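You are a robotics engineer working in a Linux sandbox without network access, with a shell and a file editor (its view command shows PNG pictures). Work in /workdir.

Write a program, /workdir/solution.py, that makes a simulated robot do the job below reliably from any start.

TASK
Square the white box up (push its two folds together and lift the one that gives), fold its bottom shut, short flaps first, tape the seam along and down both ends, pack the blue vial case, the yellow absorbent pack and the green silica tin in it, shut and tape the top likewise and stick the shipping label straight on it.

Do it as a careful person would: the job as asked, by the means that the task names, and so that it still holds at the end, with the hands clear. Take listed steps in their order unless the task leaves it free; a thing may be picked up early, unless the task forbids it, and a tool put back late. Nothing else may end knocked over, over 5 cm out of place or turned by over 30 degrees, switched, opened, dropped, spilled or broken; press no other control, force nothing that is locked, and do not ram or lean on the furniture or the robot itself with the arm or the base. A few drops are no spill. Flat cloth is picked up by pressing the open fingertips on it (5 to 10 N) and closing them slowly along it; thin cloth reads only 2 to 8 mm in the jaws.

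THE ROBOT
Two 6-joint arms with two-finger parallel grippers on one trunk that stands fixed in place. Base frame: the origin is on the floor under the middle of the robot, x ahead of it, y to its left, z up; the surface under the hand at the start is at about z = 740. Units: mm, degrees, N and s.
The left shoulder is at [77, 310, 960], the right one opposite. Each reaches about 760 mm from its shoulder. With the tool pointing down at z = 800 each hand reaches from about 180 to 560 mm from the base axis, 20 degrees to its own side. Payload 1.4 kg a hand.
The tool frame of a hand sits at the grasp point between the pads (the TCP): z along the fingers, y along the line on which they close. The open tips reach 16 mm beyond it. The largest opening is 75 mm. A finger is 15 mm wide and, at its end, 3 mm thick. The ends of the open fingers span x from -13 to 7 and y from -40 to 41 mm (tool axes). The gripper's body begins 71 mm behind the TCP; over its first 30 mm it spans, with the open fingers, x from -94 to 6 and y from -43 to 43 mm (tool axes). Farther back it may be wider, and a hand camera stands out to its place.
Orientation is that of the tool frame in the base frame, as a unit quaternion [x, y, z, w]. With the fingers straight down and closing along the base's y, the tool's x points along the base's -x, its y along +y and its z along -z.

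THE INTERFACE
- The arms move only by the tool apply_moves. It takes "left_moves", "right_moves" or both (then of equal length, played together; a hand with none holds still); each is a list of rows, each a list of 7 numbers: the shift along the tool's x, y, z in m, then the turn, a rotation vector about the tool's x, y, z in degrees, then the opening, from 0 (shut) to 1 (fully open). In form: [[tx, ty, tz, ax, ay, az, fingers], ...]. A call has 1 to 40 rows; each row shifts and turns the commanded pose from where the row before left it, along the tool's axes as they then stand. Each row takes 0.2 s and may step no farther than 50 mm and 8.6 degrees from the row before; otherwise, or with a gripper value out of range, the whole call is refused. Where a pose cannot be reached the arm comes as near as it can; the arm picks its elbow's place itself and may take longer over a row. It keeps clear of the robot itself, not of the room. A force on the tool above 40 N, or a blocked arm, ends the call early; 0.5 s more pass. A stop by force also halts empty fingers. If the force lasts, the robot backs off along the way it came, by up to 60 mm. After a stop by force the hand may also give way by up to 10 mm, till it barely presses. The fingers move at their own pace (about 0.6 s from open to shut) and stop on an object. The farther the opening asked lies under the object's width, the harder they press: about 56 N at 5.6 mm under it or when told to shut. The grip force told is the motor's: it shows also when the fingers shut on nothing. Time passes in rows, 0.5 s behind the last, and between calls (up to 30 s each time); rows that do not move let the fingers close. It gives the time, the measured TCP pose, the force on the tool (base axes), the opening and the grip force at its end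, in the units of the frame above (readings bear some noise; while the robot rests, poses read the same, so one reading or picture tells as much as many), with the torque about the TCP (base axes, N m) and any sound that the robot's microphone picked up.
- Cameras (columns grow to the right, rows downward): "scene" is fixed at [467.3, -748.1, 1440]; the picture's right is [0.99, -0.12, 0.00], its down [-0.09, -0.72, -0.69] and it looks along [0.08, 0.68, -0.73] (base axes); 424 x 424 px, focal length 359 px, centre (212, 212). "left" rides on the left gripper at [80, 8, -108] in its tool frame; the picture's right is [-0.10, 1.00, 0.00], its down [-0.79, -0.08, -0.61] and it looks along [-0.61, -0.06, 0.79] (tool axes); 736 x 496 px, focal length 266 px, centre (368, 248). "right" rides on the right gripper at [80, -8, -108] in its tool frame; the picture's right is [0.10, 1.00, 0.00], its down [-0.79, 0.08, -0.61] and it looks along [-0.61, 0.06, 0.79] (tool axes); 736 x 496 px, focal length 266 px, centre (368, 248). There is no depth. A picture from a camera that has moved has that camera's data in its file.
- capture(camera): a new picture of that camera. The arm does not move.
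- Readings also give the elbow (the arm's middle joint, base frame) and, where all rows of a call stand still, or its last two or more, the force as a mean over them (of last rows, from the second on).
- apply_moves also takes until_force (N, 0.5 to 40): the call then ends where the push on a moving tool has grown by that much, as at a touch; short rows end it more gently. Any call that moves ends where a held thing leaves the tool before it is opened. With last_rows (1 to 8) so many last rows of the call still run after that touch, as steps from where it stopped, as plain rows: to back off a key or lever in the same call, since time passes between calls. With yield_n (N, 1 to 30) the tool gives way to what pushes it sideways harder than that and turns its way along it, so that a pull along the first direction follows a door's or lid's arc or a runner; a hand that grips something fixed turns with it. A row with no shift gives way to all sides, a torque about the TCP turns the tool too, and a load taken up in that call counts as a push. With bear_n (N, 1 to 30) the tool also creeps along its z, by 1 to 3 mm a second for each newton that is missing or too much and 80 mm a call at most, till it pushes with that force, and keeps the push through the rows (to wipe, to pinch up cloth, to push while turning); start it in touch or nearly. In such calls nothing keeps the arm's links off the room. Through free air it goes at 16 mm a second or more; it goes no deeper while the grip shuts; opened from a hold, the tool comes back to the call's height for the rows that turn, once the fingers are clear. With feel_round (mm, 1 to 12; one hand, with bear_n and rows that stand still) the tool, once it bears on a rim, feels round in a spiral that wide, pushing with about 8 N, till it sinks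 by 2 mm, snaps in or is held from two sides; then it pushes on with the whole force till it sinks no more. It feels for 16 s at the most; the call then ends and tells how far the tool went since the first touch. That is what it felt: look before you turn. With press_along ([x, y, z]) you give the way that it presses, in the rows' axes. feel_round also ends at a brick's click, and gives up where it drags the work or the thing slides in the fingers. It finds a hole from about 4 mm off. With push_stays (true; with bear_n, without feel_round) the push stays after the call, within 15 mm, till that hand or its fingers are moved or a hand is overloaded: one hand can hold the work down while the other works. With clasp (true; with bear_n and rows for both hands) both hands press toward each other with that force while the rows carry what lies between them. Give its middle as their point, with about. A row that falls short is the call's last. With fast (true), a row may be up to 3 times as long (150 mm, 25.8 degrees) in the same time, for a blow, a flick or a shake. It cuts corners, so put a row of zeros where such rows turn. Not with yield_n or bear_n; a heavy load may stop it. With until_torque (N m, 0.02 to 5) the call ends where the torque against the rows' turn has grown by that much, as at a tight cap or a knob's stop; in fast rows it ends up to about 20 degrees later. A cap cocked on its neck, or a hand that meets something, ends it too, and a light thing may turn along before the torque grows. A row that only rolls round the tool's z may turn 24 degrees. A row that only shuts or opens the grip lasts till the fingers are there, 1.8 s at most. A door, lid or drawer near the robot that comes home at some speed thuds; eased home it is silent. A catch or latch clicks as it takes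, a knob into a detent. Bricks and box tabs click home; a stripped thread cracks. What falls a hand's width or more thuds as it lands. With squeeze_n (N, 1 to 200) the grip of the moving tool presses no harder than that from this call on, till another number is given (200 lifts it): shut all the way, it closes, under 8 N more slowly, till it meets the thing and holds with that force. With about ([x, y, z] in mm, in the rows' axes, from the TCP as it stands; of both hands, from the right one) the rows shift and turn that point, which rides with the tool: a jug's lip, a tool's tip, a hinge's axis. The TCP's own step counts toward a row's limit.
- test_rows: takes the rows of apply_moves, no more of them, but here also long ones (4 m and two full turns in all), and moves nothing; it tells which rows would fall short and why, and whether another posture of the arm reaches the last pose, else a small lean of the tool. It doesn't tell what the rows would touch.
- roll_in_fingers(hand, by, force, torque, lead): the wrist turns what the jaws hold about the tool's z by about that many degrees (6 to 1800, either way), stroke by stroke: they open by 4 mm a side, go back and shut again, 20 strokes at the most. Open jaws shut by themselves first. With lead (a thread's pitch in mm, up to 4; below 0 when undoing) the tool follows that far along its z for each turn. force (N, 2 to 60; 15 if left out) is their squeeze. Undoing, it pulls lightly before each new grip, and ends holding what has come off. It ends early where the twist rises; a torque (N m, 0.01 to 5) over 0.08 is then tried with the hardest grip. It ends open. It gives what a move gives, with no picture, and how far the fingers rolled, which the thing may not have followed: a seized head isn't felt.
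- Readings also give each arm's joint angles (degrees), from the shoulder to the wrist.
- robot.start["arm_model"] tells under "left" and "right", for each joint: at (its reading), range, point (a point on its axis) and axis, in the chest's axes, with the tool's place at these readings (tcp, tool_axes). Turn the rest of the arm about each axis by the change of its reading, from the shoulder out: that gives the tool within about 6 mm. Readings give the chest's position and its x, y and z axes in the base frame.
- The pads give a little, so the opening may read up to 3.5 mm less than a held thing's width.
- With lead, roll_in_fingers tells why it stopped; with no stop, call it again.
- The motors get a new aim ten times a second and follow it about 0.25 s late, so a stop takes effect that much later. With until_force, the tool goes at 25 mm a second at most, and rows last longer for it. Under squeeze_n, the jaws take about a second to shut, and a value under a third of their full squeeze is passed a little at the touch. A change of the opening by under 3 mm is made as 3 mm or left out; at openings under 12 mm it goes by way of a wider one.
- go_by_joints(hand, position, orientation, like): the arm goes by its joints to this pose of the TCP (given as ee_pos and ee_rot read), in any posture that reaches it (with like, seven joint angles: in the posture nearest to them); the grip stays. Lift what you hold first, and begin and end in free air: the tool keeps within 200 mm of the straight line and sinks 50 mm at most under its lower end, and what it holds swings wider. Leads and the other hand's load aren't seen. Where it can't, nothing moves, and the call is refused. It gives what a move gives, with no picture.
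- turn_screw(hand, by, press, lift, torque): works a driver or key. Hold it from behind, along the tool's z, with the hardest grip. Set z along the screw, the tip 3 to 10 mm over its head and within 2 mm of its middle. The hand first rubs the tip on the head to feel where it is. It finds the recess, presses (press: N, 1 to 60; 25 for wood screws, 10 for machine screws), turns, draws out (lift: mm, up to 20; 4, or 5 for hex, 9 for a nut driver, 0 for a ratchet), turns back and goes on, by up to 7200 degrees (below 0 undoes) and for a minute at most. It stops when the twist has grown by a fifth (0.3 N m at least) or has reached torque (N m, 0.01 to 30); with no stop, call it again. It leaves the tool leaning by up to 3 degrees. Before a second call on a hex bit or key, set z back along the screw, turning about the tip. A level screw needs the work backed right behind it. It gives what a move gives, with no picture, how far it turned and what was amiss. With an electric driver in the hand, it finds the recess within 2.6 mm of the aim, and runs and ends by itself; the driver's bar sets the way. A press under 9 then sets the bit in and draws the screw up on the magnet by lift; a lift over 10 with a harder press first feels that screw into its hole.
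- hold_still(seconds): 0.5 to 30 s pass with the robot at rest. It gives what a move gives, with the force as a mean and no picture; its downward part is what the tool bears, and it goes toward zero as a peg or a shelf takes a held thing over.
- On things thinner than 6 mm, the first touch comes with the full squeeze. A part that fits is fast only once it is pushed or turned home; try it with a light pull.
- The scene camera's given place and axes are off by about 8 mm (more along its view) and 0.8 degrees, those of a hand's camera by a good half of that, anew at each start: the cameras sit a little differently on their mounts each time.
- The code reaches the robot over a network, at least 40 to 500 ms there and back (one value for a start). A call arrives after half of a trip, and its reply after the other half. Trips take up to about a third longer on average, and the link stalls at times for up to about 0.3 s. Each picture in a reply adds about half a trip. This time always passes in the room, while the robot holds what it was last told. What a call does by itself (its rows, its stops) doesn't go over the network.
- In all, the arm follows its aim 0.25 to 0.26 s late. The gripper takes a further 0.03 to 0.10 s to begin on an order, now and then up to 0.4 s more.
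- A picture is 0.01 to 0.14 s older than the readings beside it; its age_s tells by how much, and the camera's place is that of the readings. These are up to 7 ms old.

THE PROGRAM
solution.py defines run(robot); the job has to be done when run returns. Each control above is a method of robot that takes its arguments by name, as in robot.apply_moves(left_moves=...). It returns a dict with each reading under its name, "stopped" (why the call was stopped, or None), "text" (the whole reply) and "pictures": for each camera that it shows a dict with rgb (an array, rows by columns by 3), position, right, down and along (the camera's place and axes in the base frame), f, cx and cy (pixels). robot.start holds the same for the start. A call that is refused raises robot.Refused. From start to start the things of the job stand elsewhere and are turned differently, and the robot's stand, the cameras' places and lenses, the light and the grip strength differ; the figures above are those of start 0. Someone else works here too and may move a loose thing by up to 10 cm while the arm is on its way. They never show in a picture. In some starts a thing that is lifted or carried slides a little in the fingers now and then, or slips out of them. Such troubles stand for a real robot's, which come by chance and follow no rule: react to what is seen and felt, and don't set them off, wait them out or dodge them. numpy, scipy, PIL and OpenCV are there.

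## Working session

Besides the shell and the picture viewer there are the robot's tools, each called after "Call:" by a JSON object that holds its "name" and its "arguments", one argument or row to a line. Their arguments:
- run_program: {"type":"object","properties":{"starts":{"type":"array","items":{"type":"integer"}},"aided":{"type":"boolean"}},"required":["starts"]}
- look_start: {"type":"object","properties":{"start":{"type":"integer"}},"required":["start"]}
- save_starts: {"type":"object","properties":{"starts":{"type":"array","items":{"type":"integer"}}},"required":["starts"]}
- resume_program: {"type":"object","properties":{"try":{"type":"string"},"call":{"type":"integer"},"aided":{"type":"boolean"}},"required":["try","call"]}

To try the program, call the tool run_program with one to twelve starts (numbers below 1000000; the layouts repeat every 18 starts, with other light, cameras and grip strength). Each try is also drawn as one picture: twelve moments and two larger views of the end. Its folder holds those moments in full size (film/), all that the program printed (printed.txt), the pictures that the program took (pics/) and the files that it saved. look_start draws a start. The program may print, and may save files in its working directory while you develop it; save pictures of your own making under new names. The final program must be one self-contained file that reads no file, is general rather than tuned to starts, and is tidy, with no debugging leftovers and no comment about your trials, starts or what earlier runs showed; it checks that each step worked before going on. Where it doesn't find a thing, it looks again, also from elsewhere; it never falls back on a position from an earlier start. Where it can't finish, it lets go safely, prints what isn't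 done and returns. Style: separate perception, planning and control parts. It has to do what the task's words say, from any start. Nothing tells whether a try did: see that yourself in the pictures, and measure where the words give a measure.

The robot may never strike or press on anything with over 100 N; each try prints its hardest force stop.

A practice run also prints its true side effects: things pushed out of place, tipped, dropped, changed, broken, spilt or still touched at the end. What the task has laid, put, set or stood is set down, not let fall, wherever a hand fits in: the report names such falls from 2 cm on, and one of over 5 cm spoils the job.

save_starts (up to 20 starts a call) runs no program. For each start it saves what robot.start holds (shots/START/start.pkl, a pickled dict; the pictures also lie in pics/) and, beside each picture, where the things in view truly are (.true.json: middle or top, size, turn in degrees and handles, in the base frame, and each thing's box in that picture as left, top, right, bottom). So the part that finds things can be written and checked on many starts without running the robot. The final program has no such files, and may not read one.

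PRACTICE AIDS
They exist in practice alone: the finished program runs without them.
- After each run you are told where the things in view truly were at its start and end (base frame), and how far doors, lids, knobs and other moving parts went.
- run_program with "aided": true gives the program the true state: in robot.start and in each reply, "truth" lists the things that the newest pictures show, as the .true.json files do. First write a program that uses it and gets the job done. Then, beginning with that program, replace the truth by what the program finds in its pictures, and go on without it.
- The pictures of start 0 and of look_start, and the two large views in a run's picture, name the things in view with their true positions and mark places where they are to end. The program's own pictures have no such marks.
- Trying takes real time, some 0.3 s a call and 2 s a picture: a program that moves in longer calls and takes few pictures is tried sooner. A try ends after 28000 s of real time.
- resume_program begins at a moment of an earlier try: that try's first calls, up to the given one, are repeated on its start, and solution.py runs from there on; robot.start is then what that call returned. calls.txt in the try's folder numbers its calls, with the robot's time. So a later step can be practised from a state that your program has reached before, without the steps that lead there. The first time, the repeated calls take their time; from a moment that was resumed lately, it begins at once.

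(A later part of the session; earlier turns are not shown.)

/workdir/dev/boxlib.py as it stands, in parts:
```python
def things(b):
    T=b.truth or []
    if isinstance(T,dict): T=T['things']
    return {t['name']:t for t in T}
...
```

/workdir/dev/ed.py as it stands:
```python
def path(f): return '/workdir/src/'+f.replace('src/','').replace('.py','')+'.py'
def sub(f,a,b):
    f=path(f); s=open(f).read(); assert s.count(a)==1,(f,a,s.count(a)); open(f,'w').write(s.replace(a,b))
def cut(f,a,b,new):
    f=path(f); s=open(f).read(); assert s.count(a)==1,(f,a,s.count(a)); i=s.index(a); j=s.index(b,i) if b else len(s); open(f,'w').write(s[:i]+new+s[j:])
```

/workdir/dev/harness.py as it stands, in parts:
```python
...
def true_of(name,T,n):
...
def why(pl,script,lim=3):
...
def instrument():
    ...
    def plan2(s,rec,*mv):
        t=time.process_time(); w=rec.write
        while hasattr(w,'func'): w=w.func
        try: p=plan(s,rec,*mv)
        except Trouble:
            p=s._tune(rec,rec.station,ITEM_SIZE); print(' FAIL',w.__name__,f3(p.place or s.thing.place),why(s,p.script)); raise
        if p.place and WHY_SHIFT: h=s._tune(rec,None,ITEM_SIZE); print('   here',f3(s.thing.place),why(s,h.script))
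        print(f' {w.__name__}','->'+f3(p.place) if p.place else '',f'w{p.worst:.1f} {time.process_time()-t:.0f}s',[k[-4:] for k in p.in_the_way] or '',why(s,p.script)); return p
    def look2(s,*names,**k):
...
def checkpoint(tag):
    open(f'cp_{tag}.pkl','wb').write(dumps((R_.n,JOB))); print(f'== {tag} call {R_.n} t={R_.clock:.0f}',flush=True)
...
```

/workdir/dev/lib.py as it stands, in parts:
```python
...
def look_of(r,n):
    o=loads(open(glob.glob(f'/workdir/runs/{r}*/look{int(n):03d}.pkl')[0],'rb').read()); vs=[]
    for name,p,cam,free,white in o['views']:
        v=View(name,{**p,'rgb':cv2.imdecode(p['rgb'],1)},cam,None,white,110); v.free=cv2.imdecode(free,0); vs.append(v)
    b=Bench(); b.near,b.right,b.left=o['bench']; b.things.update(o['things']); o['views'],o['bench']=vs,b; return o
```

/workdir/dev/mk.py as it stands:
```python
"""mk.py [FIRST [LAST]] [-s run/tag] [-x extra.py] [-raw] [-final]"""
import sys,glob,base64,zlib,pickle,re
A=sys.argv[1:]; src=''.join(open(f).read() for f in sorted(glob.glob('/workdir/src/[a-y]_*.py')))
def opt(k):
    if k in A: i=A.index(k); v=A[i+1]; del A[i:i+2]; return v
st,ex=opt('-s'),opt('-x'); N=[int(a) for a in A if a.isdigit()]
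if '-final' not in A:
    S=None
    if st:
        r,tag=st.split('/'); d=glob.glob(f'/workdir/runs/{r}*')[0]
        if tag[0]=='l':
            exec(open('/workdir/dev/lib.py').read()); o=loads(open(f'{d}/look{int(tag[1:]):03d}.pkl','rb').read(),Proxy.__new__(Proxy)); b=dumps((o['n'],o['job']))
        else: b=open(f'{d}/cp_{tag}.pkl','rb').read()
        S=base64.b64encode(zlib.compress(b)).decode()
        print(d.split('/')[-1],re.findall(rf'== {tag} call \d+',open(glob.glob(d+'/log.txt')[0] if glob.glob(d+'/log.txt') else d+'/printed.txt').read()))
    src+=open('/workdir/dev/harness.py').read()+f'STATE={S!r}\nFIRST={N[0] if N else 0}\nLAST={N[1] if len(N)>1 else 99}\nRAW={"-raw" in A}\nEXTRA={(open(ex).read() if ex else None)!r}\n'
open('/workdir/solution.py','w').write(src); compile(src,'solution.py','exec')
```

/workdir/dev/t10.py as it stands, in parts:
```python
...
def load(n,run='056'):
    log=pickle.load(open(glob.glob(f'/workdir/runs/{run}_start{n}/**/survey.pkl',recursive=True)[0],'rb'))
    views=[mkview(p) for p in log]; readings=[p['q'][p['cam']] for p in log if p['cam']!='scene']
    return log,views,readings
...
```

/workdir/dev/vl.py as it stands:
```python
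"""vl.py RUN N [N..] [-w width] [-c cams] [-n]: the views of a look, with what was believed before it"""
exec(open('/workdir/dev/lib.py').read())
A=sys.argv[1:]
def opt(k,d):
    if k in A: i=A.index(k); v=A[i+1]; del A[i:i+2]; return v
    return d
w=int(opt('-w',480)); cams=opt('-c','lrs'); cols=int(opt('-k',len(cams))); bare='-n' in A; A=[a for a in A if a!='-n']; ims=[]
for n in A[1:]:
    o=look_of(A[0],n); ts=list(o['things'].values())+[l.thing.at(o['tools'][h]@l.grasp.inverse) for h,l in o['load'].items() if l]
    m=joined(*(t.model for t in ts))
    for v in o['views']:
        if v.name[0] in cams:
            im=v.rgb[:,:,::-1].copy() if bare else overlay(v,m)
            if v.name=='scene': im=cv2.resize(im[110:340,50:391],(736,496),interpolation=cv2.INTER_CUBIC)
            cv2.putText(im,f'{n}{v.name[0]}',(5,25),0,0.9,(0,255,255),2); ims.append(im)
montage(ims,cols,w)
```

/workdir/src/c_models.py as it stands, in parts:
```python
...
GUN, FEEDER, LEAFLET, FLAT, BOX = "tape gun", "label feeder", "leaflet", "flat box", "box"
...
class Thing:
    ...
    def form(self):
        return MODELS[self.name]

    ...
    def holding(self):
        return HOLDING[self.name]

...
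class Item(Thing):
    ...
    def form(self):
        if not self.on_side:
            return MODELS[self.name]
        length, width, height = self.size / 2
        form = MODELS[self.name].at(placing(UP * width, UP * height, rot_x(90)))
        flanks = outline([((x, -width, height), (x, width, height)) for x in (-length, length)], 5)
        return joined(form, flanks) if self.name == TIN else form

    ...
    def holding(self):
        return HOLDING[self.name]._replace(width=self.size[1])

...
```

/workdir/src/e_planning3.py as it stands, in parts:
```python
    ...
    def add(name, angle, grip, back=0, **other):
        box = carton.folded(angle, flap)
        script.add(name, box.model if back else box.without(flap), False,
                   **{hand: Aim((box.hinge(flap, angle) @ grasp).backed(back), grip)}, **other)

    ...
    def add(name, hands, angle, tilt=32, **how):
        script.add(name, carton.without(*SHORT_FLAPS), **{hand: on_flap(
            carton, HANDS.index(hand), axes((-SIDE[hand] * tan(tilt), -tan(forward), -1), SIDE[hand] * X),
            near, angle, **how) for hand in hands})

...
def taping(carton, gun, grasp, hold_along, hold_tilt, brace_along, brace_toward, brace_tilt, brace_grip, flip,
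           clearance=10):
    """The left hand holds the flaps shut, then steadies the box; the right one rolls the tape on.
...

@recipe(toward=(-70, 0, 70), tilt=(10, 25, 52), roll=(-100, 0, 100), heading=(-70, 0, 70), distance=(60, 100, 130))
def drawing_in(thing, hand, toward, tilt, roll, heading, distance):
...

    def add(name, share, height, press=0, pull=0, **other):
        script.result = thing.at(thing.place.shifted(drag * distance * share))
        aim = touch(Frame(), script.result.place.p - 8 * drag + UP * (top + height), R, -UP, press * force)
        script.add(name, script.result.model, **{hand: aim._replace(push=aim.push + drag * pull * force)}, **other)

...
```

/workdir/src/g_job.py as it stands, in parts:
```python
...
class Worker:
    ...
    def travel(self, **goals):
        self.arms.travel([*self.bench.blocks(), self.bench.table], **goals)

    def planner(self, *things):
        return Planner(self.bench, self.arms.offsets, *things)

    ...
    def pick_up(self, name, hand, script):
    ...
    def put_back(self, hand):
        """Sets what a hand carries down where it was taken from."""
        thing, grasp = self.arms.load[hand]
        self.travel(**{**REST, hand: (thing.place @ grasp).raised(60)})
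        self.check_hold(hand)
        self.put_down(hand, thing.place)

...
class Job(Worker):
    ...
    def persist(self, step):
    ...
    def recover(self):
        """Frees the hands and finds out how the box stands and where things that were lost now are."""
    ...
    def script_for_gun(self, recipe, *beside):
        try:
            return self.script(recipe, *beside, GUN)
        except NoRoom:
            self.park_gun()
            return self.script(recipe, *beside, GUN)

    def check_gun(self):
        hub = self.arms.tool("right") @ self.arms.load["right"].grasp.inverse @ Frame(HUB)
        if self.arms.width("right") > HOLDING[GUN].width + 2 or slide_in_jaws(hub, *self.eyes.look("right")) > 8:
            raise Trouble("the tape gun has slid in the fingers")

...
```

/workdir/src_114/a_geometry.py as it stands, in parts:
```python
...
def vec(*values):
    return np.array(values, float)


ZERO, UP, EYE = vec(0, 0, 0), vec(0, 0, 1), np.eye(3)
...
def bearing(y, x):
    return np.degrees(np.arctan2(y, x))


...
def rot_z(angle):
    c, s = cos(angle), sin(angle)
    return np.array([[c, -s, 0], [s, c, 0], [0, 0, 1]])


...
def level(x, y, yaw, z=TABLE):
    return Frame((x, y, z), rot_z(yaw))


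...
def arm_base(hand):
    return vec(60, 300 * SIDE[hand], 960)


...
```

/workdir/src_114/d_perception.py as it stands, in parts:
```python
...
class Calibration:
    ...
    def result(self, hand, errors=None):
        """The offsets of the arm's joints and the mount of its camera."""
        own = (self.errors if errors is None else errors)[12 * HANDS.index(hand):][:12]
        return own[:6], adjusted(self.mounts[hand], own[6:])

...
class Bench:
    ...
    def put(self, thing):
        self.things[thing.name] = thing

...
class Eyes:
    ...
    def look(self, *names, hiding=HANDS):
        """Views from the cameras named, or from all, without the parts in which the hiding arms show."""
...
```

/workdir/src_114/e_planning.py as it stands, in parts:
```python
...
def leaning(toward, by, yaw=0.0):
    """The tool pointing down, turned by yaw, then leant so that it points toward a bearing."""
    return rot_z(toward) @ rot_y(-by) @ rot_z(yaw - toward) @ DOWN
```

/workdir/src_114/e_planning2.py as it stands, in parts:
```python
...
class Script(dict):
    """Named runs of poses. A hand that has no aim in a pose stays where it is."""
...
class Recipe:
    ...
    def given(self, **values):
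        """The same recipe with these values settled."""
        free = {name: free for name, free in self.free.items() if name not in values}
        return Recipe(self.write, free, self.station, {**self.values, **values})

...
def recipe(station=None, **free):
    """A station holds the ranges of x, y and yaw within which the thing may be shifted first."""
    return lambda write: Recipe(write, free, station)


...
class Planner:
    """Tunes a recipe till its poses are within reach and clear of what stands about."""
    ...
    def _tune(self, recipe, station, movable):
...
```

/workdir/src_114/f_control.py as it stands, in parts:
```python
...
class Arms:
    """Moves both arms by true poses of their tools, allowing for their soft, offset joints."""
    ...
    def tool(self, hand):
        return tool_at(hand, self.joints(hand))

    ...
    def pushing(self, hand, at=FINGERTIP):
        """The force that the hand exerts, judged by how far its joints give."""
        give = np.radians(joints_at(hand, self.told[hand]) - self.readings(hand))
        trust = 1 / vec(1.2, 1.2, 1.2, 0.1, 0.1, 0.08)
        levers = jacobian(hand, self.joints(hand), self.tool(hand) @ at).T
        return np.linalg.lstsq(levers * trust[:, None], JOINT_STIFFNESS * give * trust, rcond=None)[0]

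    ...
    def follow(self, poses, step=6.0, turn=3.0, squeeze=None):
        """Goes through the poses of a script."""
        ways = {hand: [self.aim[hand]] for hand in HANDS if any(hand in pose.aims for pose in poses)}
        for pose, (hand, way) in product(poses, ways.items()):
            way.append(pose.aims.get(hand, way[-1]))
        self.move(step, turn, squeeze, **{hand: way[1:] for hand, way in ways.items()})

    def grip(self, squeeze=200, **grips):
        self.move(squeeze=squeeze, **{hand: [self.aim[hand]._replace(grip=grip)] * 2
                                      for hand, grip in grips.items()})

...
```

Call:
{"name": "resume_program", "arguments": {
  "try": "114_start39",
  "call": 149,
  "aided": true
}}

```text
start 39: the program ran to its end; ended at 519 s after 119 calls; force stops 0; side effects: none; picture: runs/115_start39/film.png
truly, at the start (base frame, mm): white box middle [479.0, 126.0, 742.0], turned -80.0 degrees; blue vial case middle [466.0, 339.0, 759.0], turned 81.0 degrees; white box inside top [435.0, 118.0, 818.0], turned -80.0 degrees; yellow absorbent pack middle [543.0, 507.0, 755.0], turned -157.0 degrees; green silica tin middle [482.0, -202.0, 758.0], turned -80.0 degrees; shipping label middle [663.0, 347.0, 815.0], turned -121.0 degrees; white box back bottom flap middle [418.0, -37.0, 751.0], turned to 0.0 degrees (shut 90.0, open 0.0); white box front bottom flap middle [391.0, 111.0, 742.0], turned to 0.0 degrees (shut 90.0, open 0.0); white box left bottom flap middle [389.0, 146.0, 748.0], turned to 0.0 degrees (shut 90.0, open 0.0); white box back wall middle [505.0, -21.0, 751.0], turned to 178.0 degrees (shut 90.0, open 0.0); white box left wall middle [473.0, 161.0, 748.0], turned to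 2.0 degrees (shut 90.0, open 0.0); white box back top flap middle [593.0, -5.0, 751.0], turned to 0.0 degrees (shut 90.0, open 0.0); white box front top flap middle [566.0, 142.0, 742.0], turned to 0.0 degrees (shut 90.0, open 0.0); white box left top flap middle [556.0, 176.0, 748.0], turned to 0.0 degrees (shut 90.0, open 0.0)
truly, at the end (base frame, mm): white box middle [421.0, -202.0, 866.0], turned -34.0 degrees; blue vial case middle [399.0, 458.0, 759.0], turned 82.0 degrees; white box inside top [464.0, -138.0, 911.0], turned -34.0 degrees; yellow absorbent pack middle [543.0, 507.0, 755.0], turned -157.0 degrees; green silica tin middle [449.0, -424.0, 758.0], turned -79.0 degrees; shipping label middle [663.0, 347.0, 815.0], turned -121.0 degrees; white box front bottom flap middle [420.0, -202.0, 955.0], turned to -1.4 degrees (shut 90.0, open 0.0); white box left bottom flap middle [404.0, -100.0, 918.0], turned to 82.8 degrees (shut 90.0, open 0.0); white box left wall middle [374.0, -77.0, 866.0], turned to 87.4 degrees (shut 90.0, open 0.0); white box right bottom flap middle [528.0, -180.0, 917.0], turned to 84.6 degrees (shut 90.0, open 0.0); white box front top flap middle [421.0, -202.0, 778.0], turned to 0.2 degrees (shut 90.0, open 0.0); white box back bottom flap middle [513.0, -77.0, 955.0], turned to -1.4 degrees (shut 90.0, open 0.0); white box left top flap middle [374.0, -77.0, 782.0], turned to 0.5 degrees (shut 90.0, open 0.0); white box back wall middle [512.0, -78.0, 866.0], turned to 92.6 degrees (shut 90.0, open 0.0); white box right wall middle [559.0, -203.0, 866.0], turned to 87.4 degrees (shut 90.0, open 0.0); white box right top flap middle [558.0, -202.0, 782.0], turned to 1.1 degrees (shut 90.0, open 0.0)
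truly, parts that move: white box back bottom flap turns from 90 (shut) to 0 (open) degrees: 0 at the start, -1.5 to 0 on the way, -1.4 at the end; white box front bottom flap turns from 90 (shut) to 0 (open) degrees: 0 at the start, -1.5 to 0.2 on the way, -1.4 at the end; white box left bottom flap turns from 90 (shut) to 0 (open) degrees: 0 at the start, 0 to 148.9 on the way, 82.8 at the end; white box back wall turns from 90 (shut) to 0 (open) degrees: 178 at the start, 65.9 to 178 on the way, 92.6 at the end; white box left wall turns from 90 (shut) to 0 (open) degrees: 2 at the start, 2 to 114.1 on the way, 87.4 at the end; white box back top flap turns from 90 (shut) to 0 (open) degrees: 0 at the start, -0.6 to 5.1 on the way, -0.6 at the end; white box front top flap turns from 90 (shut) to 0 (open) degrees: 0 at the start, -0.2 to 0.2 on the way, 0.2 at the end; white box left top flap turns from 90 (shut) to 0 (open) degrees: 0 at the start, 0 to 1.1 on the way, 0.5 at the end
dy0=24
 FAIL parking_gun (828,-320,130) marg1@lift4=201 edge@next take14=4 xtures/0@ready0=44 box/2@carry7=9
 FAIL drawing_in (828,-320,130) marg1@ready0=33 xtures/0@draw1=11 box/0@draw1=11
A try failed, as there is no room to work on the tape gun.
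== r218 call 218 t=401
  [228] box (467,-144,146) tip0 lean3 [90,90,0,0] T (466,-140,145) z866 tip180 wall87 lb83 rb85 1s
 FAIL taking_gun (828,-320,130) marg1@ready0=431 xtures/0@ready0=24
 FAIL parking_gun (828,-320,130) marg1@lift4=201 edge@next take14=4 xtures/0@ready0=44 box/2@carry7=9
 FAIL drawing_in (828,-320,130) marg1@ready0=34 xtures/0@draw1=11 box/0@draw5=23
A try failed, as there is no room to work on the tape gun.
== r228 call 228 t=426
  [238] box (467,-145,145) tip0 lean2 [90,90,0,0] T (466,-140,145) z866 tip180 wall87 lb83 rb85 1s
 FAIL taking_gun (828,-320,130) marg1@ready0=431 xtures/0@ready0=24
 FAIL parking_gun (828,-320,130) marg1@lift4=201 edge@next take14=4 xtures/0@ready0=44 box/2@carry7=9
 FAIL drawing_in (828,-320,130) marg1@ready0=33 xtures/0@draw1=11 box/0@draw4=27
A try failed, as there is no room to work on the tape gun.
== r238 call 238 t=449
  [248] box (467,-145,145) tip0 lean2 [90,90,0,0] T (466,-140,145) z866 tip180 wall87 lb83 rb85 1s
 FAIL taking_gun (828,-320,130) marg1@ready0=431 xtures/0@ready0=24
 FAIL parking_gun (828,-320,130) marg1@lift4=201 edge@next take14=4 xtures/0@ready0=44 box/2@carry7=9
 FAIL drawing_in (828,-320,130) marg1@ready0=33 xtures/0@draw1=11 box/0@draw1=13
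A try failed, as there is no room to work on the tape gun.
== r248 call 248 t=472
  [258] box (467,-145,145) tip0 lean2 [90,90,0,0] T (466,-140,145) z866 tip180 wall87 lb83 rb85 1s
 FAIL taking_gun (828,-320,130) marg1@ready0=431 xtures/0@ready0=24
 FAIL parking_gun (828,-320,130) marg1@lift4=201 edge@next take14=4 xtures/0@ready0=44 box/2@carry7=9
 FAIL drawing_in (828,-320,130) marg1@ready0=33 xtures/0@draw1=11 box/0@draw4=26
A try failed, as there is no room to work on the tape gun.
== r258 call 258 t=495
  [268] box (467,-145,146) tip0 lean3 [90,90,0,0] T (466,-140,145) z866 tip180 wall87 lb83 rb85 1s
 FAIL taking_gun (828,-320,130) marg1@ready0=431 xtures/0@ready0=24
 FAIL parking_gun (828,-320,130) marg1@lift4=201 edge@next take14=4 xtures/0@ready0=44 box/2@carry7=9
 FAIL drawing_in (828,-320,130) marg1@ready0=33 xtures/0@draw1=11 box/0@draw1=8
A try failed, as there is no room to work on the tape gun.
ERR Trouble('7 tries in a row failed') ['<module>:7', 'persist:2551']
== err call 268 t=519
```

```bash
cd /workdir && head -40 runs/115_start39/log.txt | cut -c1-160; ls runs/115_start39/film
```

```text
 parking_gun  w0.1 0s  
  [153] pe gun (732,-289,20) T (735,-280,22) z769 0s
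  [157] pe gun (732,-289,20) T (735,-280,22) z769 0s
  [169] pe gun (538,-393,62) T (544,-387,64) z769 0s
 taping ->(494,-172,137) w3.2 4s  held@finish18=3
 shifting  w0.6 2s  
  [173] box (437,4,92) tip0 lean2 [90,90,0,0] T (433,8,93) z864 tip178 wall87 lb83 rb85 1s
  [180] box (495,-168,141) tip0 lean2 [90,90,0,0] T (494,-162,141) z866 tip180 wall87 lb83 rb85 1s
 taping  w0.0 1s  
 taking_gun  w0.0 0s  
  [185] pe gun (539,-396,63) T (544,-387,64) z769 0s
  [189] pe gun (539,-394,63) T (544,-387,64) z769 0s
  [193] slide_in_jaws 2.213447027736615
 taping  w0.0 1s  
DROP 1.0 [ 659.6 -289.7 1080. ]
  [195] heard thud stopped None
== r195 call 195 t=365
  [205] box (468,-144,145) tip0 lean2 [90,90,0,0] T (466,-140,145) z866 tip180 wall87 lb83 rb85 1s
  [208] pe gun (828,-320,130) T  0s
 FAIL taking_gun (828,-320,130) marg1@ready0=431 xtures/0@ready0=24
 FAIL parking_gun (828,-320,130) marg1@lift4=201 edge@next take14=4 xtures/0@ready0=44 box/2@carry7=9
 FAIL drawing_in (828,-320,130) marg1@ready0=33 xtures/0@draw1=11 box/0@draw4=27
A try failed, as there is no room to work on the tape gun.
== r208 call 208 t=378
  [218] box (467,-144,145) tip0 lean2 [90,90,0,0] T (466,-140,145) z866 tip180 wall87 lb83 rb85 1s
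 FAIL taking_gun (828,-320,130) marg1@ready0=431 xtures/0@ready0=24
 FAIL parking_gun (828,-320,130) marg1@lift4=201 edge@next take14=4 xtures/0@ready0=44 box/2@carry7=9
 FAIL drawing_in (828,-320,130) marg1@ready0=33 xtures/0@draw1=11 box/0@draw1=11
A try failed, as there is no room to work on the tape gun.
== r218 call 218 t=401
  [228] box (467,-144,146) tip0 lean3 [90,90,0,0] T (466,-140,145) z866 tip180 wall87 lb83 rb85 1s
 FAIL taking_gun (828,-320,130) marg1@ready0=431 xtures/0@ready0=24
 FAIL parking_gun (828,-320,130) marg1@lift4=201 edge@next take14=4 xtures/0@ready0=44 box/2@carry7=9
 FAIL drawing_in (828,-320,130) marg1@ready0=34 xtures/0@draw1=11 box/0@draw5=23
A try failed, as there is no room to work on the tape gun.
== r228 call 228 t=426
  [238] box (467,-145,145) tip0 lean2 [90,90,0,0] T (466,-140,145) z866 tip180 wall87 lb83 rb85 1s
 FAIL taking_gun (828,-320,130) marg1@ready0=431 xtures/0@ready0=24
 FAIL parking_gun (828,-320,130) marg1@lift4=201 edge@next take14=4 xtures/0@ready0=44 box/2@carry7=9
 FAIL drawing_in (828,-320,130) marg1@ready0=33 xtures/0@draw1=11 box/0@draw4=27
00_0s.png
01_24s.png
02_78s.png
03_121s.png
04_163s.png
05_221s.png
06_279s.png
07_306s.png
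08_348s.png
09_402s.png
10_450s.png
11_519s.png
```

View /workdir/runs/115_start39/film.png

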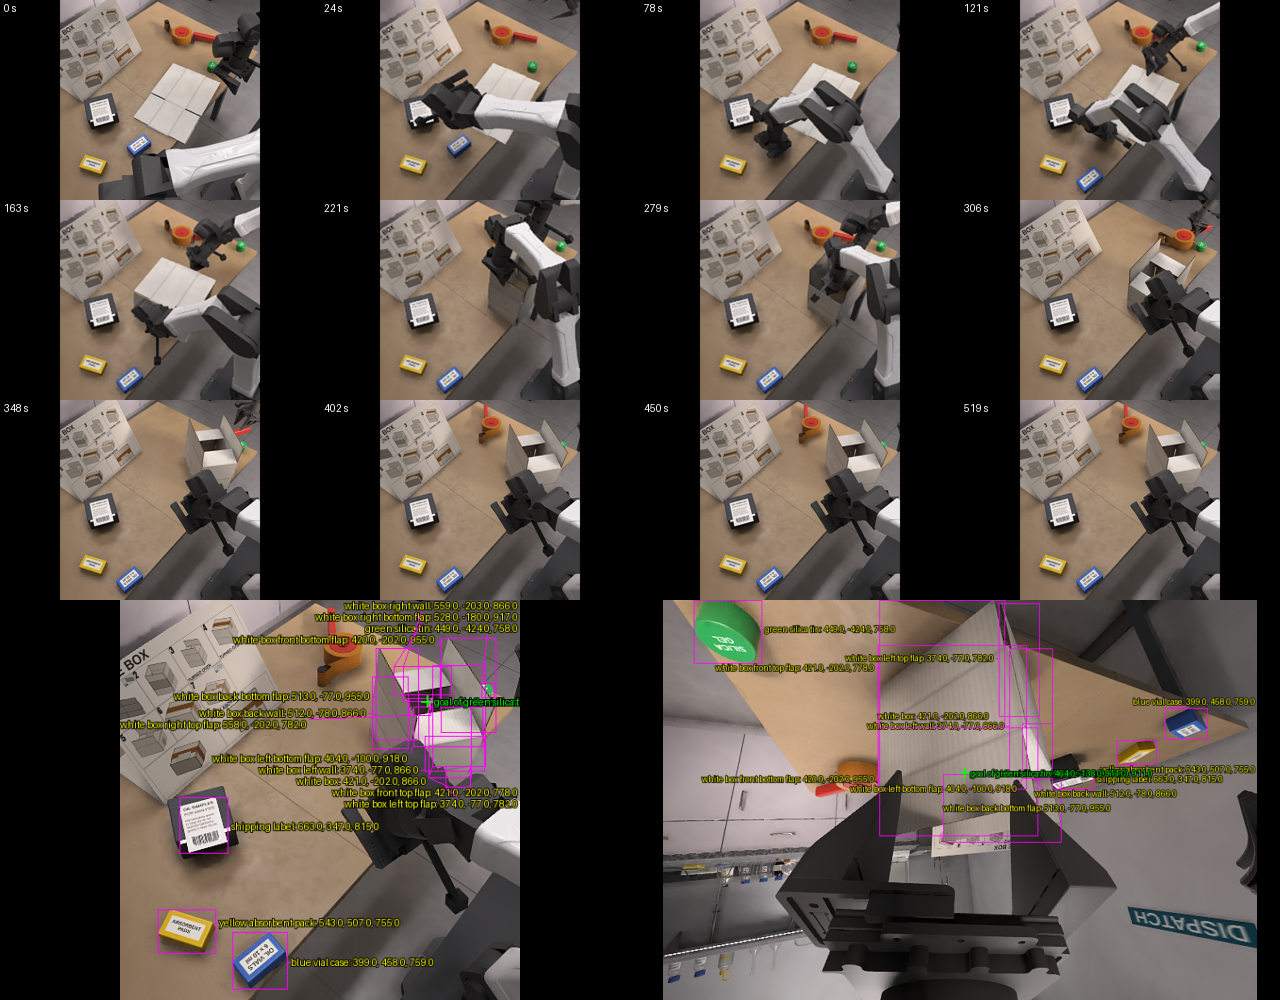

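```bash
cd /workdir && export OMP_NUM_THREADS=1 && cat > dev/t.py <<'EOF'
from ed import *
cut('e_planning3.py','''@recipe(toward=(-70, 0, 70), tilt=(10, 25, 52)''','''    def add(name, share, height, press''','''@recipe(toward=(-70, 0, 70), tilt=(10, 25, 78), roll=(-100, 0, 100), heading=(-70, 0, 70), distance=(50, 100, 130),
        nearer=(0.1, 0.25, 0.7))
def drawing_in(thing, hand, toward, tilt, roll, heading, distance, nearer):
    """A fingertip on top of a thing that cannot be gripped where it lies slides it toward the arm."""
    x, y, _ = thing.place.p - arm_base(hand)
    script, outward = Script(), bearing(y, x)
    R, drag = leaning(outward + toward, tilt, outward + toward + roll), rot_z(outward + heading) @ -X
    _, half_width, top = thing.form.edges.max(0)
    point, force = vec(*drag[:2] * nearer * half_width, top), 4.5 + 2 * thing.holding.weight

''')
sub('e_planning3.py','''script.result.place.p - 8 * drag + UP * (top + height), R''','''script.result.place.p + point + UP * height, R''')
EOF
PYTHONPATH=dev python dev/t.py && cat > dev/t1.py <<'EOF'
import sys; sys.path.insert(0,'dev'); from lib import *
o=look_of('114_start26',476); b=o['bench']; job=o['job']
for x,y in ((650,-430),(706,-479),(760,-400),(800,-400),(828,-320),(850,-320),(820,-480),(780,-220)):
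    g=Thing(GUN,level(x,y,130)); b.put(g); pl=Planner(b,job.arms.offsets,g)
    p=pl._tune(drawing_in.given(hand='right'),None,()); print(x,y,f'{p.worst:.1f}',{k:round(float(v),1) for k,v in p.values.items()},why(pl,p.script),flush=True)
EOF
python dev/t1.py; sed -n '/^def arm_base/,/^def guarded/p' src/a_geometry.py; sed -n '/^def joint_margin/,/^def /p' src/a_geometry.py; cat src/b_shapes.py
```

```text
650 -430 0.0 {'toward': 0.1, 'tilt': 31.0, 'roll': 2.4, 'heading': 53.3, 'distance': 115.4, 'nearer': 0.2} 
706 -479 0.0 {'toward': 6.6, 'tilt': 48.8, 'roll': -13.2, 'heading': 13.3, 'distance': 81.0, 'nearer': 0.1} 
760 -400 0.8 {'toward': 1.7, 'tilt': 51.5, 'roll': 0.8, 'heading': 1.9, 'distance': 81.2, 'nearer': 0.4} 
800 -400 0.1 {'toward': 6.3, 'tilt': 57.9, 'roll': 10.6, 'heading': -18.1, 'distance': 58.8, 'nearer': 0.7} 
828 -320 0.6 {'toward': -14.3, 'tilt': 54.3, 'roll': -93.9, 'heading': 20.8, 'distance': 109.3, 'nearer': 0.6} 
850 -320 0.7 {'toward': -2.7, 'tilt': 71.6, 'roll': -45.6, 'heading': 13.1, 'distance': 86.6, 'nearer': 0.7} 
820 -480 0.1 {'toward': -10.6, 'tilt': 76.2, 'roll': -48.3, 'heading': 1.5, 'distance': 81.3, 'nearer': 0.3} 
780 -220 0.0 {'toward': 4.4, 'tilt': 54.7, 'roll': -89.0, 'heading': 70.0, 'distance': 63.4, 'nearer': 0.1} 
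def arm_base(hand):
    return vec(60, 300 * SIDE[hand], 960)


def chain(hand, q):
    """The frames of the six joints and of the tool."""
    frames = [Frame(arm_base(hand), rot_z(q[0]))]
    turns = rot_y(q[1]), rot_y(q[2]), rot_y(q[3]), rot_x(q[4]), rot_z(q[5]), EYE
    for link, turn in zip(LINKS, turns):
        frames.append(frames[-1] @ Frame(link, turn))
    return frames


def tool_at(hand, q):
    return chain(hand, q)[-1]


def joints_at(hand, tool):
    """The joint angles for a pose of the tool; they pass their limits if it is out of reach."""
    wrist = tool @ -LINKS[5] - arm_base(hand)
    swing = bearing(wrist[1], wrist[0])
    R = rot_z(-swing) @ tool.R
    sideways = -np.degrees(np.arcsin(np.clip(R[1, 2], -1, 1)))
    pitch = (bearing(R[0, 2], R[2, 2]) + 60) % 360 - 60
    out = np.hypot(wrist[0], wrist[1]) - LINKS[0, 0] - LINKS[3, 2] * sin(pitch)
    height = wrist[2] - LINKS[3, 2] * cos(pitch)
    upper, fore = LINKS[1, 2], np.linalg.norm(LINKS[2])
    bend_cos = (out ** 2 + height ** 2 - upper ** 2 - fore ** 2) / (2 * upper * fore)
    bend = np.degrees(np.arccos(np.clip(bend_cos, -1, 1)) - 2 * max(bend_cos - 1, 0))
    shoulder = bearing(out, height) - bearing(fore * sin(bend), upper + fore * bend_cos)
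    elbow = bend + bearing(-LINKS[2, 0], LINKS[2, 2])
    roll = Frame(ZERO, (rot_y(pitch) @ rot_x(sideways)).T @ R).yaw
    return vec(swing, shoulder, elbow, pitch - shoulder - elbow, sideways, roll)


def joint_margin(q):
    """How far the joints are from their limits, and the arm, in mm, from its full stretch."""
    bend = q[2] - bearing(-LINKS[2, 0], LINKS[2, 2])
    return min((q - JOINT_LOW).min(), (JOINT_HIGH - q).min(), (bend ** 2 / 51 if bend > 0 else bend) - 1)


def jacobian(hand, q, point):
    """How far a point that rides with the tool moves (m) for a radian of each joint."""
    frames = chain(hand, q)[:6]
    directions = np.array([f.R[:, k] for f, k in zip(frames, JOINT_AXES)])
    return np.cross(directions, (point - np.array([f.p for f in frames])) / 1000).T


def camera_mount(hand):
    side = SIDE[hand]
    return Frame((80, 8 * side, -108), axes((-0.61, -0.06 * side, 0.79), (-0.10 * side, 1, 0)))
def joint_margin(q):
    """How far the joints are from their limits, and the arm, in mm, from its full stretch."""
    bend = q[2] - bearing(-LINKS[2, 0], LINKS[2, 2])
    return min((q - JOINT_LOW).min(), (JOINT_HIGH - q).min(), (bend ** 2 / 51 if bend > 0 else bend) - 1)


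def jacobian(hand, q, point):


# ======================================================================================
# Models of the robot and the things
# ======================================================================================

Block = namedtuple("Block", "frame half")
Balls = namedtuple("Balls", "centres radii")


def block(centre, size, R=EYE):
    return Block(Frame(centre, R), np.asarray(size, float) / 2)


def balls(*groups):
    """Joins groups of centres, each with one radius or with its own radii."""
    groups = [(np.atleast_2d(centres), radius) for centres, radius in groups]
    return Balls(np.vstack([c for c, _ in groups]),
                 np.concatenate([np.zeros(len(c)) + radius for c, radius in groups]))


def carried(frame, shape):
    return Balls(frame @ shape.centres, shape.radii)


def gaps(shape, blocks):
    """The distance from the nearest ball of the shape to each block."""
    places, halves = np.array([(b.frame.p, b.half) for b in blocks]).transpose(1, 0, 2)[..., None]
    local = np.array([b.frame.R.T for b in blocks]) @ (shape.centres.T.copy() - places)
    beyond = np.abs(local) - halves
    distance = np.sqrt((np.maximum(beyond, 0) ** 2).sum(1)) + np.minimum(beyond.max(1), 0)
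    return (distance - shape.radii).min(1)


def gap_between(a, b):
    """The room between two arms, with an allowance that grows with the thickness of their parts."""
    def facing(shape, other):
        low, high = (other.centres.T - other.radii).min(1), (other.centres.T + other.radii).max(1)
        distance = np.linalg.norm(shape.centres - np.clip(shape.centres, low, high), axis=1) - shape.radii
        return distance < max(distance.min() + 1, 80)

    i, j = facing(a, b), facing(b, a)
    radii = a.radii[i, None] + b.radii[j]
    return (cdist(a.centres[i], b.centres[j]) - radii - np.minimum(0.3 * radii, 12)).min()


def finger_points():
    """Points on the skin of one finger of a shut gripper, in the tool's axes."""
    sections = ((16, -12, 3), (-19, -33, 10), (-45, -55, 19), (-68, -94, 27))
    points = []
    for lower, upper in zip(sections, sections[1:]):
        for z, fin, thickness in np.linspace(lower, upper, 3, endpoint=upper is sections[-1]):
            points += [line((fin, y, z), (6, y, z), 16) for y in (0, thickness)]
    return np.vstack(points)


FINGER = finger_points()
PALM = np.array(list(product(np.linspace(-88, 0, 7), np.linspace(-39, 39, 6), (-77, -95))))
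ARM_LINKS = {1: balls((line((0, 0, 60), (0, 0, 264), 35), 48)),
             2: balls((line((-60, 0, 30), (-60, 0, 245), 25), 36)),
             3: balls((line((0, -20, 0), (0, 20, 0), 20), 38), (line(ZERO, (0, 0, 74), 25), 36)),
             4: balls((line((-45, 0, 0), (20, 0, 0), 20), 36))}
TRUNK = [block((20, 0, 840), (300, 900, 110)), block((20, 0, 1100), (90, 90, 500))]
TABLE_TOP = block((900, 0, TABLE - 50), (1280, 2000, 100))


@lru_cache(maxsize=64)
def hand_shape(hand, grip):
    """Balls that fill the gripper and its camera, in the tool's axes."""
    finger = FINGER + vec(0, grip * FULL_OPENING / 2, 0)
    camera = camera_mount(hand).p
    return balls((finger, 0), (finger * vec(1, -1, 1), 0), (PALM, 7),
                 (line((-10, 0, -112), camera, 10), 6), (camera + vec(2, 0, -2), 17),
                 (line((-44, 0, -125), (-44, 0, -166), 14), 35))


def arm_shape(hand, q, grip):
    frames = chain(hand, q)
    links = [carried(frames[k], shape) for k, shape in ARM_LINKS.items()]
    return balls(carried(frames[-1], hand_shape(hand, grip)), *links)


def guarded(hand, q, shape):
    """An arm's shape with the room round its elbow and wrist that the robot keeps the other arm out of."""
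    frames = chain(hand, q)
    return balls(shape, (frames[2] @ vec(-60, 0, 0), 110), (frames[4] @ vec(-72, 0, 0), 40))
```

```bash
cd /workdir && cat > dev/x1.py <<'EOF'
job=JOB
job.recover()
def take():
    job.pick_up(GUN,'right',job.script_for_gun(taking_gun)); job.check_gun()
play0=Arms._play
ATTEMPTS=3
for frac in (0.45,0.7,0.58,0.85,0.3):
    job.persist(take)
    gun, grasp = job.arms.load["right"]
    plan = job.planner(job.box, gun).plan(taping.given(grasp=grasp))
    def cutplay(s,tracks,options):
        if 'right' in tracks:
            k=int(len(tracks['right'])*frac); tracks={h:t[:k] for h,t in tracks.items()}
        return play0(s,tracks,options)
    Arms._play=cutplay
    job.travel(**plan.script["ready"][0].aims)
    Arms._play=play0
    print('DROP',frac,job.arms.tool('right').p)
    job.arms.grip(right=1.0); job.arms.load['right']=None
    checkpoint(f'r{R_.n}'); job.recover()
job.persist(take); job.put_back('right')
EOF
python dev/mk.py 99 99 -s 115_start39/r195 -x dev/x1.py
```

```text
115_start39 ['== r195 call 195']
```

Call:
{"name": "resume_program", "arguments": {
  "try": "115_start39",
  "call": 195,
  "aided": true
}}

```text
start 39: the program ran to its end; ended at 679 s after 148 calls; force stops 0; side effects: none; picture: runs/116_start39/film.png
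truly, at the start (base frame, mm): white box middle [479.0, 126.0, 742.0], turned -80.0 degrees; blue vial case middle [466.0, 339.0, 759.0], turned 81.0 degrees; white box inside top [435.0, 118.0, 818.0], turned -80.0 degrees; yellow absorbent pack middle [543.0, 507.0, 755.0], turned -157.0 degrees; green silica tin middle [482.0, -202.0, 758.0], turned -80.0 degrees; shipping label middle [663.0, 347.0, 815.0], turned -121.0 degrees; white box back bottom flap middle [418.0, -37.0, 751.0], turned to 0.0 degrees (shut 90.0, open 0.0); white box front bottom flap middle [391.0, 111.0, 742.0], turned to 0.0 degrees (shut 90.0, open 0.0); white box left bottom flap middle [389.0, 146.0, 748.0], turned to 0.0 degrees (shut 90.0, open 0.0); white box back wall middle [505.0, -21.0, 751.0], turned to 178.0 degrees (shut 90.0, open 0.0); white box left wall middle [473.0, 161.0, 748.0], turned to 2.0 degrees (shut 90.0, open 0.0); white box back top flap middle [593.0, -5.0, 751.0], turned to 0.0 degrees (shut 90.0, open 0.0); white box front top flap middle [566.0, 142.0, 742.0], turned to 0.0 degrees (shut 90.0, open 0.0); white box left top flap middle [556.0, 176.0, 748.0], turned to 0.0 degrees (shut 90.0, open 0.0)
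truly, at the end (base frame, mm): white box middle [421.0, -202.0, 866.0], turned -34.0 degrees; blue vial case middle [399.0, 458.0, 759.0], turned 82.0 degrees; white box inside top [464.0, -138.0, 911.0], turned -34.0 degrees; yellow absorbent pack middle [543.0, 507.0, 755.0], turned -157.0 degrees; green silica tin middle [449.0, -424.0, 758.0], turned -79.0 degrees; shipping label middle [663.0, 347.0, 815.0], turned -121.0 degrees; red tape gun middle [853.0, -316.0, 769.0], turned 139.0 degrees; white box right wall middle [559.0, -203.0, 866.0], turned to 87.4 degrees (shut 90.0, open 0.0); white box right top flap middle [558.0, -202.0, 782.0], turned to 1.1 degrees (shut 90.0, open 0.0); white box right bottom flap middle [528.0, -180.0, 917.0], turned to 84.6 degrees (shut 90.0, open 0.0); white box back wall middle [512.0, -78.0, 866.0], turned to 92.6 degrees (shut 90.0, open 0.0); white box left wall middle [374.0, -77.0, 866.0], turned to 87.4 degrees (shut 90.0, open 0.0); white box back top flap middle [512.0, -78.0, 778.0], turned to -0.6 degrees (shut 90.0, open 0.0); white box left bottom flap middle [404.0, -100.0, 918.0], turned to 82.8 degrees (shut 90.0, open 0.0); white box front top flap middle [421.0, -202.0, 778.0], turned to 0.2 degrees (shut 90.0, open 0.0); white box back bottom flap middle [513.0, -77.0, 955.0], turned to -1.4 degrees (shut 90.0, open 0.0)
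truly, parts that move: white box back bottom flap turns from 90 (shut) to 0 (open) degrees: 0 at the start, -1.5 to 0 on the way, -1.4 at the end; white box front bottom flap turns from 90 (shut) to 0 (open) degrees: 0 at the start, -1.5 to 0 on the way, -1.4 at the end; white box left bottom flap turns from 90 (shut) to 0 (open) degrees: 0 at the start, 0 to 83.2 on the way, 82.8 at the end; white box back wall turns from 90 (shut) to 0 (open) degrees: 178 at the start, 92.6 to 178 on the way, 92.6 at the end; white box left wall turns from 90 (shut) to 0 (open) degrees: 2 at the start, 2 to 87.4 on the way, 87.4 at the end; white box back top flap turns from 90 (shut) to 0 (open) degrees: 0 at the start, -0.6 to 1.9 on the way, -0.6 at the end; white box front top flap turns from 90 (shut) to 0 (open) degrees: 0 at the start, -0.4 to 0.2 on the way, 0.2 at the end; white box left top flap turns from 90 (shut) to 0 (open) degrees: 0 at the start, 0 to 0.5 on the way, 0.5 at the end
x (467,-146,145) tip0 lean3 [90,90,0,0] T (466,-140,145) z866 tip180 wall87 lb83 rb85 1s
 FAIL taking_gun (828,-305,125) marg1@ready0=415 xtures/0@take2=8
 FAIL parking_gun (828,-305,125) marg1@lift4=208 tab1@lift4=20 edge@next take14=4 xtures/0@ready0=27 box/0@carry8=28
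 drawing_in  w0.0 1s  
  [259] pe gun (828,-307,126) T (830,-292,127) z769 1s
  [265] pe gun (830,-305,126) T (831,-290,127) z769 0s
 FAIL parking_gun (830,-305,126) marg1@lift4=209 tab1@lift4=24 edge@next take14=4 xtures/0@ready0=26 box/2@carry7=8
 drawing_in  w0.1 1s  
  [269] pe gun (830,-305,126) T (831,-290,127) z769 1s
  [275] pe gun (834,-301,125) T (835,-288,127) z769 0s
 FAIL parking_gun (834,-301,125) marg1@lift4=215 tab1@take2=42 edge@next take14=9 xtures/0@carry5=13
 drawing_in  w0.1 1s  
  [279] pe gun (834,-302,125) T (835,-288,127) z769 0s
  [285] pe gun (834,-304,127) T (835,-290,128) z769 0s
 FAIL parking_gun (834,-304,127) marg1@lift4=213 tab1@lift4=38 edge@next take14=4 xtures/0@ready0=19 box/2@carry7=5
 drawing_in  w0.0 1s  
  [289] pe gun (835,-304,127) T (835,-290,128) z769 1s
  [295] pe gun (842,-314,131) T (843,-300,132) z769 1s
A try failed, as there is no room to grip the tape gun.
== r295 call 295 t=575
  [305] box (468,-144,145) tip0 lean2 [90,90,0,0] T (466,-140,145) z866 tip180 wall87 lb83 rb85 1s
 FAIL taking_gun (842,-314,131) marg1@ready0=451 xtures/0@ready0=37
 FAIL parking_gun (842,-314,131) marg1@lift4=216 tab1@take2=42 edge@next take14=4 xtures/0@ready0=20
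 drawing_in  w0.2 1s  
  [309] pe gun (842,-314,131) T (843,-300,132) z769 0s
  [315] pe gun (837,-316,135) T (838,-302,136) z769 0s
 FAIL parking_gun (837,-316,135) marg1@take2=206 tab1@lift4=27 edge@next take14=4 xtures/0@ready0=44 box/2@carry7=10
 drawing_in  w0.1 0s  
  [319] pe gun (837,-316,135) T (838,-302,136) z769 1s
  [324] pe gun (836,-313,137) T (836,-299,138) z769 1s
 FAIL parking_gun (836,-313,137) marg1@take2=202 tab1@lift4=15 edge@next take14=4 xtures/0@ready0=47 box/0@carry8=29
 drawing_in  w0.5 1s  
  [328] pe gun (837,-314,138) T (836,-299,138) z769 1s
  [334] pe gun (836,-310,139) T (837,-295,140) z769 1s
 FAIL parking_gun (836,-310,139) marg1@take2=200 tab1@lift4=11 edge@next take14=26 xtures/0@ready0=46
 drawing_in  w0.5 1s  
  [338] pe gun (839,-310,140) T (837,-295,140) z769 0s
  [343] pe gun (823,-314,139) T (819,-298,139) z769 0s
A try failed, as there is no room to grip the tape gun.
ERR Trouble('3 tries in a row failed') ['<module>:8', 'persist:2553']
== err call 343 t=679
```

```bash
cd /workdir && grep draw_in runs/116_start39/moves.txt | cut -c1-170 | head -16; python dev/vl.py 116_start39 259 289 -w 560 -c rs
```

```text
214 draw_in 40r | r at [749 -312 839] off [-0.5 0.3 -1.8] 0d ask [0 0 0] push [-3 0 1] F [0 -1 -1] w 0.0
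223 draw_in 40r | r at [744 -301 839] off [0.1 -0.8 -2.9] 0d ask [0 0 0] push [-5 -1 3] F [6 0 -2] w 0.0
232 draw_in 40r | r at [744 -282 839] off [-0.1 0.3 -1.8] 0d ask [0 0 0] push [-2 -1 1] F [4 0 -1] w 0.0
242 draw_in 45r | r at [743 -351 839] off [0.6 -2. -1.5] 0d ask [0 0 0] push [-8 0 4] F [4 -1 -2] w 0.0
262 draw_in 48r | r at [735 -373 839] off [-1.9 -0.3 -2.2] 0d ask [0 0 0] push [2 0 -1] F [5 -1 -2] w 0.0
272 draw_in 48r | r at [736 -372 839] off [-0.6 -1. 0.7] 0d ask [0 0 0] push [3 1 -2] F [4 -1 -3] w 0.0
282 draw_in 48r | r at [762 -380 839] off [-1.8 -1.3 -0.7] 0d ask [0 0 0] push [12 2 -4] F [2 -1 -2] w 0.0
292 draw_in 42r | r at [789 -384 839] off [-1.7 -1.5 -1.5] 0d ask [0 0 0] push [8 2 -3] F [6 -2 -2] w 0.0
312 draw_in 48r | r at [755 -394 839] off [0.1 -0.6 -2.8] 0d ask [0 0 0] push [-13 0 4] F [1 1 -2] w 0.0
321 draw_in 40r | r at [767 -346 839] off [0.2 -0.5 -2.2] 1d ask [0 0 0] push [-8 0 4] F [-1 0 -1] w 0.0
331 draw_in 45r | r at [722 -343 839] off [-0. -1.6 -3.3] 0d ask [0 0 0] push [-6 0 4] F [0 0 -1] w 0.0
340 draw_in 40r | r at [755 -335 839] off [0.5 -1. -4.7] 0d ask [0 0 0] push [-10 0 7] F [0 0 -2] w 0.0
```

View /workdir/v/a.png

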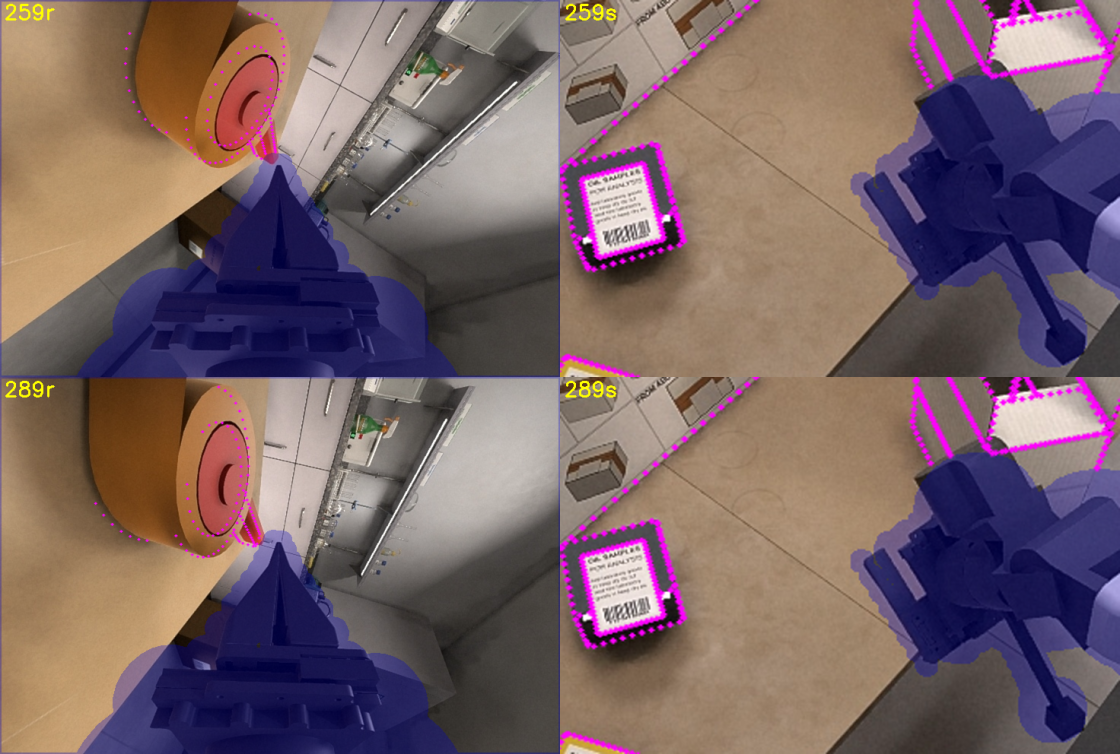

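```bash
cd /workdir && cat > dev/x1.py <<'EOF'
job=JOB
job.recover()
for vals in (dict(roll=0,heading=0,toward=0,nearer=0.55),):
    sc=job.script(drawing_in.given(hand='right',**vals),GUN)
    print(job.things[GUN].place.p)
    for pose in sc['draw']:
        job.arms.follow([pose],5); a=pose.aims['right']; t=job.arms.tool('right')
        print('aim',a.tool@a.at,'at',t@a.at,'ask',a.push,'push',job.arms.pushing('right',a.at),'F',job.arms.reply['right_force'],'tilt',round(float(np.degrees(np.arccos(-t.R[2,2])))))
        job.eyes.look('right'); print('   ',true_of(GUN,R_.truth,R_.n))
EOF
python dev/mk.py 99 99 -s 115_start39/r195 -x dev/x1.py
```

```text
115_start39 ['== r195 call 195']
```

Call:
{"name": "resume_program", "arguments": {
  "try": "115_start39",
  "call": 195,
  "aided": true
}}

```text
start 39: the program ran to its end; ended at 379 s after 13 calls; force stops 0; side effects: none; picture: runs/117_start39/film.png
truly, at the start (base frame, mm): white box middle [479.0, 126.0, 742.0], turned -80.0 degrees; blue vial case middle [466.0, 339.0, 759.0], turned 81.0 degrees; white box inside top [435.0, 118.0, 818.0], turned -80.0 degrees; yellow absorbent pack middle [543.0, 507.0, 755.0], turned -157.0 degrees; green silica tin middle [482.0, -202.0, 758.0], turned -80.0 degrees; shipping label middle [663.0, 347.0, 815.0], turned -121.0 degrees; white box back bottom flap middle [418.0, -37.0, 751.0], turned to 0.0 degrees (shut 90.0, open 0.0); white box front bottom flap middle [391.0, 111.0, 742.0], turned to 0.0 degrees (shut 90.0, open 0.0); white box left bottom flap middle [389.0, 146.0, 748.0], turned to 0.0 degrees (shut 90.0, open 0.0); white box back wall middle [505.0, -21.0, 751.0], turned to 178.0 degrees (shut 90.0, open 0.0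); white box left wall middle [473.0, 161.0, 748.0], turned to 2.0 degrees (shut 90.0, open 0.0); white box back top flap middle [593.0, -5.0, 751.0], turned to 0.0 degrees (shut 90.0, open 0.0); white box front top flap middle [566.0, 142.0, 742.0], turned to 0.0 degrees (shut 90.0, open 0.0); white box left top flap middle [556.0, 176.0, 748.0], turned to 0.0 degrees (shut 90.0, open 0.0)
truly, at the end (base frame, mm): white box middle [421.0, -202.0, 866.0], turned -34.0 degrees; blue vial case middle [399.0, 458.0, 759.0], turned 82.0 degrees; white box inside top [464.0, -138.0, 911.0], turned -34.0 degrees; yellow absorbent pack middle [543.0, 507.0, 755.0], turned -157.0 degrees; green silica tin middle [449.0, -424.0, 758.0], turned -79.0 degrees; shipping label middle [663.0, 347.0, 815.0], turned -121.0 degrees; white box front bottom flap middle [420.0, -202.0, 955.0], turned to -1.4 degrees (shut 90.0, open 0.0); white box left bottom flap middle [404.0, -100.0, 918.0], turned to 82.8 degrees (shut 90.0, open 0.0); white box left wall middle [374.0, -77.0, 866.0], turned to 87.4 degrees (shut 90.0, open 0.0); white box right bottom flap middle [528.0, -180.0, 917.0], turned to 84.6 degrees (shut 90.0, open 0.0); white box front top flap middle [421.0, -202.0, 778.0], turned to 0.2 degrees (shut 90.0, open 0.0); white box back bottom flap middle [513.0, -77.0, 955.0], turned to -1.4 degrees (shut 90.0, open 0.0); white box left top flap middle [374.0, -77.0, 782.0], turned to 0.5 degrees (shut 90.0, open 0.0); white box back wall middle [512.0, -78.0, 866.0], turned to 92.6 degrees (shut 90.0, open 0.0); white box right wall middle [559.0, -203.0, 866.0], turned to 87.4 degrees (shut 90.0, open 0.0); white box right top flap middle [558.0, -202.0, 782.0],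 turned to 1.1 degrees (shut 90.0, open 0.0)
truly, parts that move: white box back bottom flap turns from 90 (shut) to 0 (open) degrees: 0 at the start, -1.4 to 0 on the way, -1.4 at the end; white box front bottom flap turns from 90 (shut) to 0 (open) degrees: 0 at the start, -1.4 to 0 on the way, -1.4 at the end; white box left bottom flap turns from 90 (shut) to 0 (open) degrees: 0 at the start, 0 to 82.8 on the way, 82.8 at the end; white box back wall turns from 90 (shut) to 0 (open) degrees: 178 at the start, 92.6 to 178 on the way, 92.6 at the end; white box left wall turns from 90 (shut) to 0 (open) degrees: 2 at the start, 2 to 87.4 on the way, 87.4 at the end; white box back top flap turns from 90 (shut) to 0 (open) degrees: 0 at the start, -0.6 to 0 on the way, -0.6 at the end; white box front top flap turns from 90 (shut) to 0 (open) degrees: 0 at the start, 0 to 0.2 on the way, 0.2 at the end; white box left top flap turns from 90 (shut) to 0 (open) degrees: 0 at the start, 0 to 0.5 on the way, 0.5 at the end
== r195 call 195 t=0
  [205] box (468,-144,145) tip0 lean2 [90,90,0,0] T (466,-140,145) z866 tip180 wall87 lb83 rb85 1s
  [208] pe gun (827,-319,130) T  0s
 FAIL drawing_in (827,-319,130) marg1@ready0=6 box/0@draw5=10
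ERR NoRoom('there is no room to work on the tape gun') ['<module>:4', 'script:2420', 'prepare:2412', 'make_room:2398', 'plan2:2964', 'plan:1436']
== err call 208 t=377
```

```bash
cd /workdir && sed -i 's/for vals in (dict(roll=0,heading=0,toward=0,nearer=0.55),):/for vals in (dict(),):/; s/^    print(job.things\[GUN\].place.p)/    print(job.things[GUN].place.p, sc["draw"][0].aims["right"].tool.R.round(2).tolist())/' dev/x1.py && python dev/mk.py 99 99 -s 115_start39/r195 -x dev/x1.py
```

```text
115_start39 ['== r195 call 195']
```

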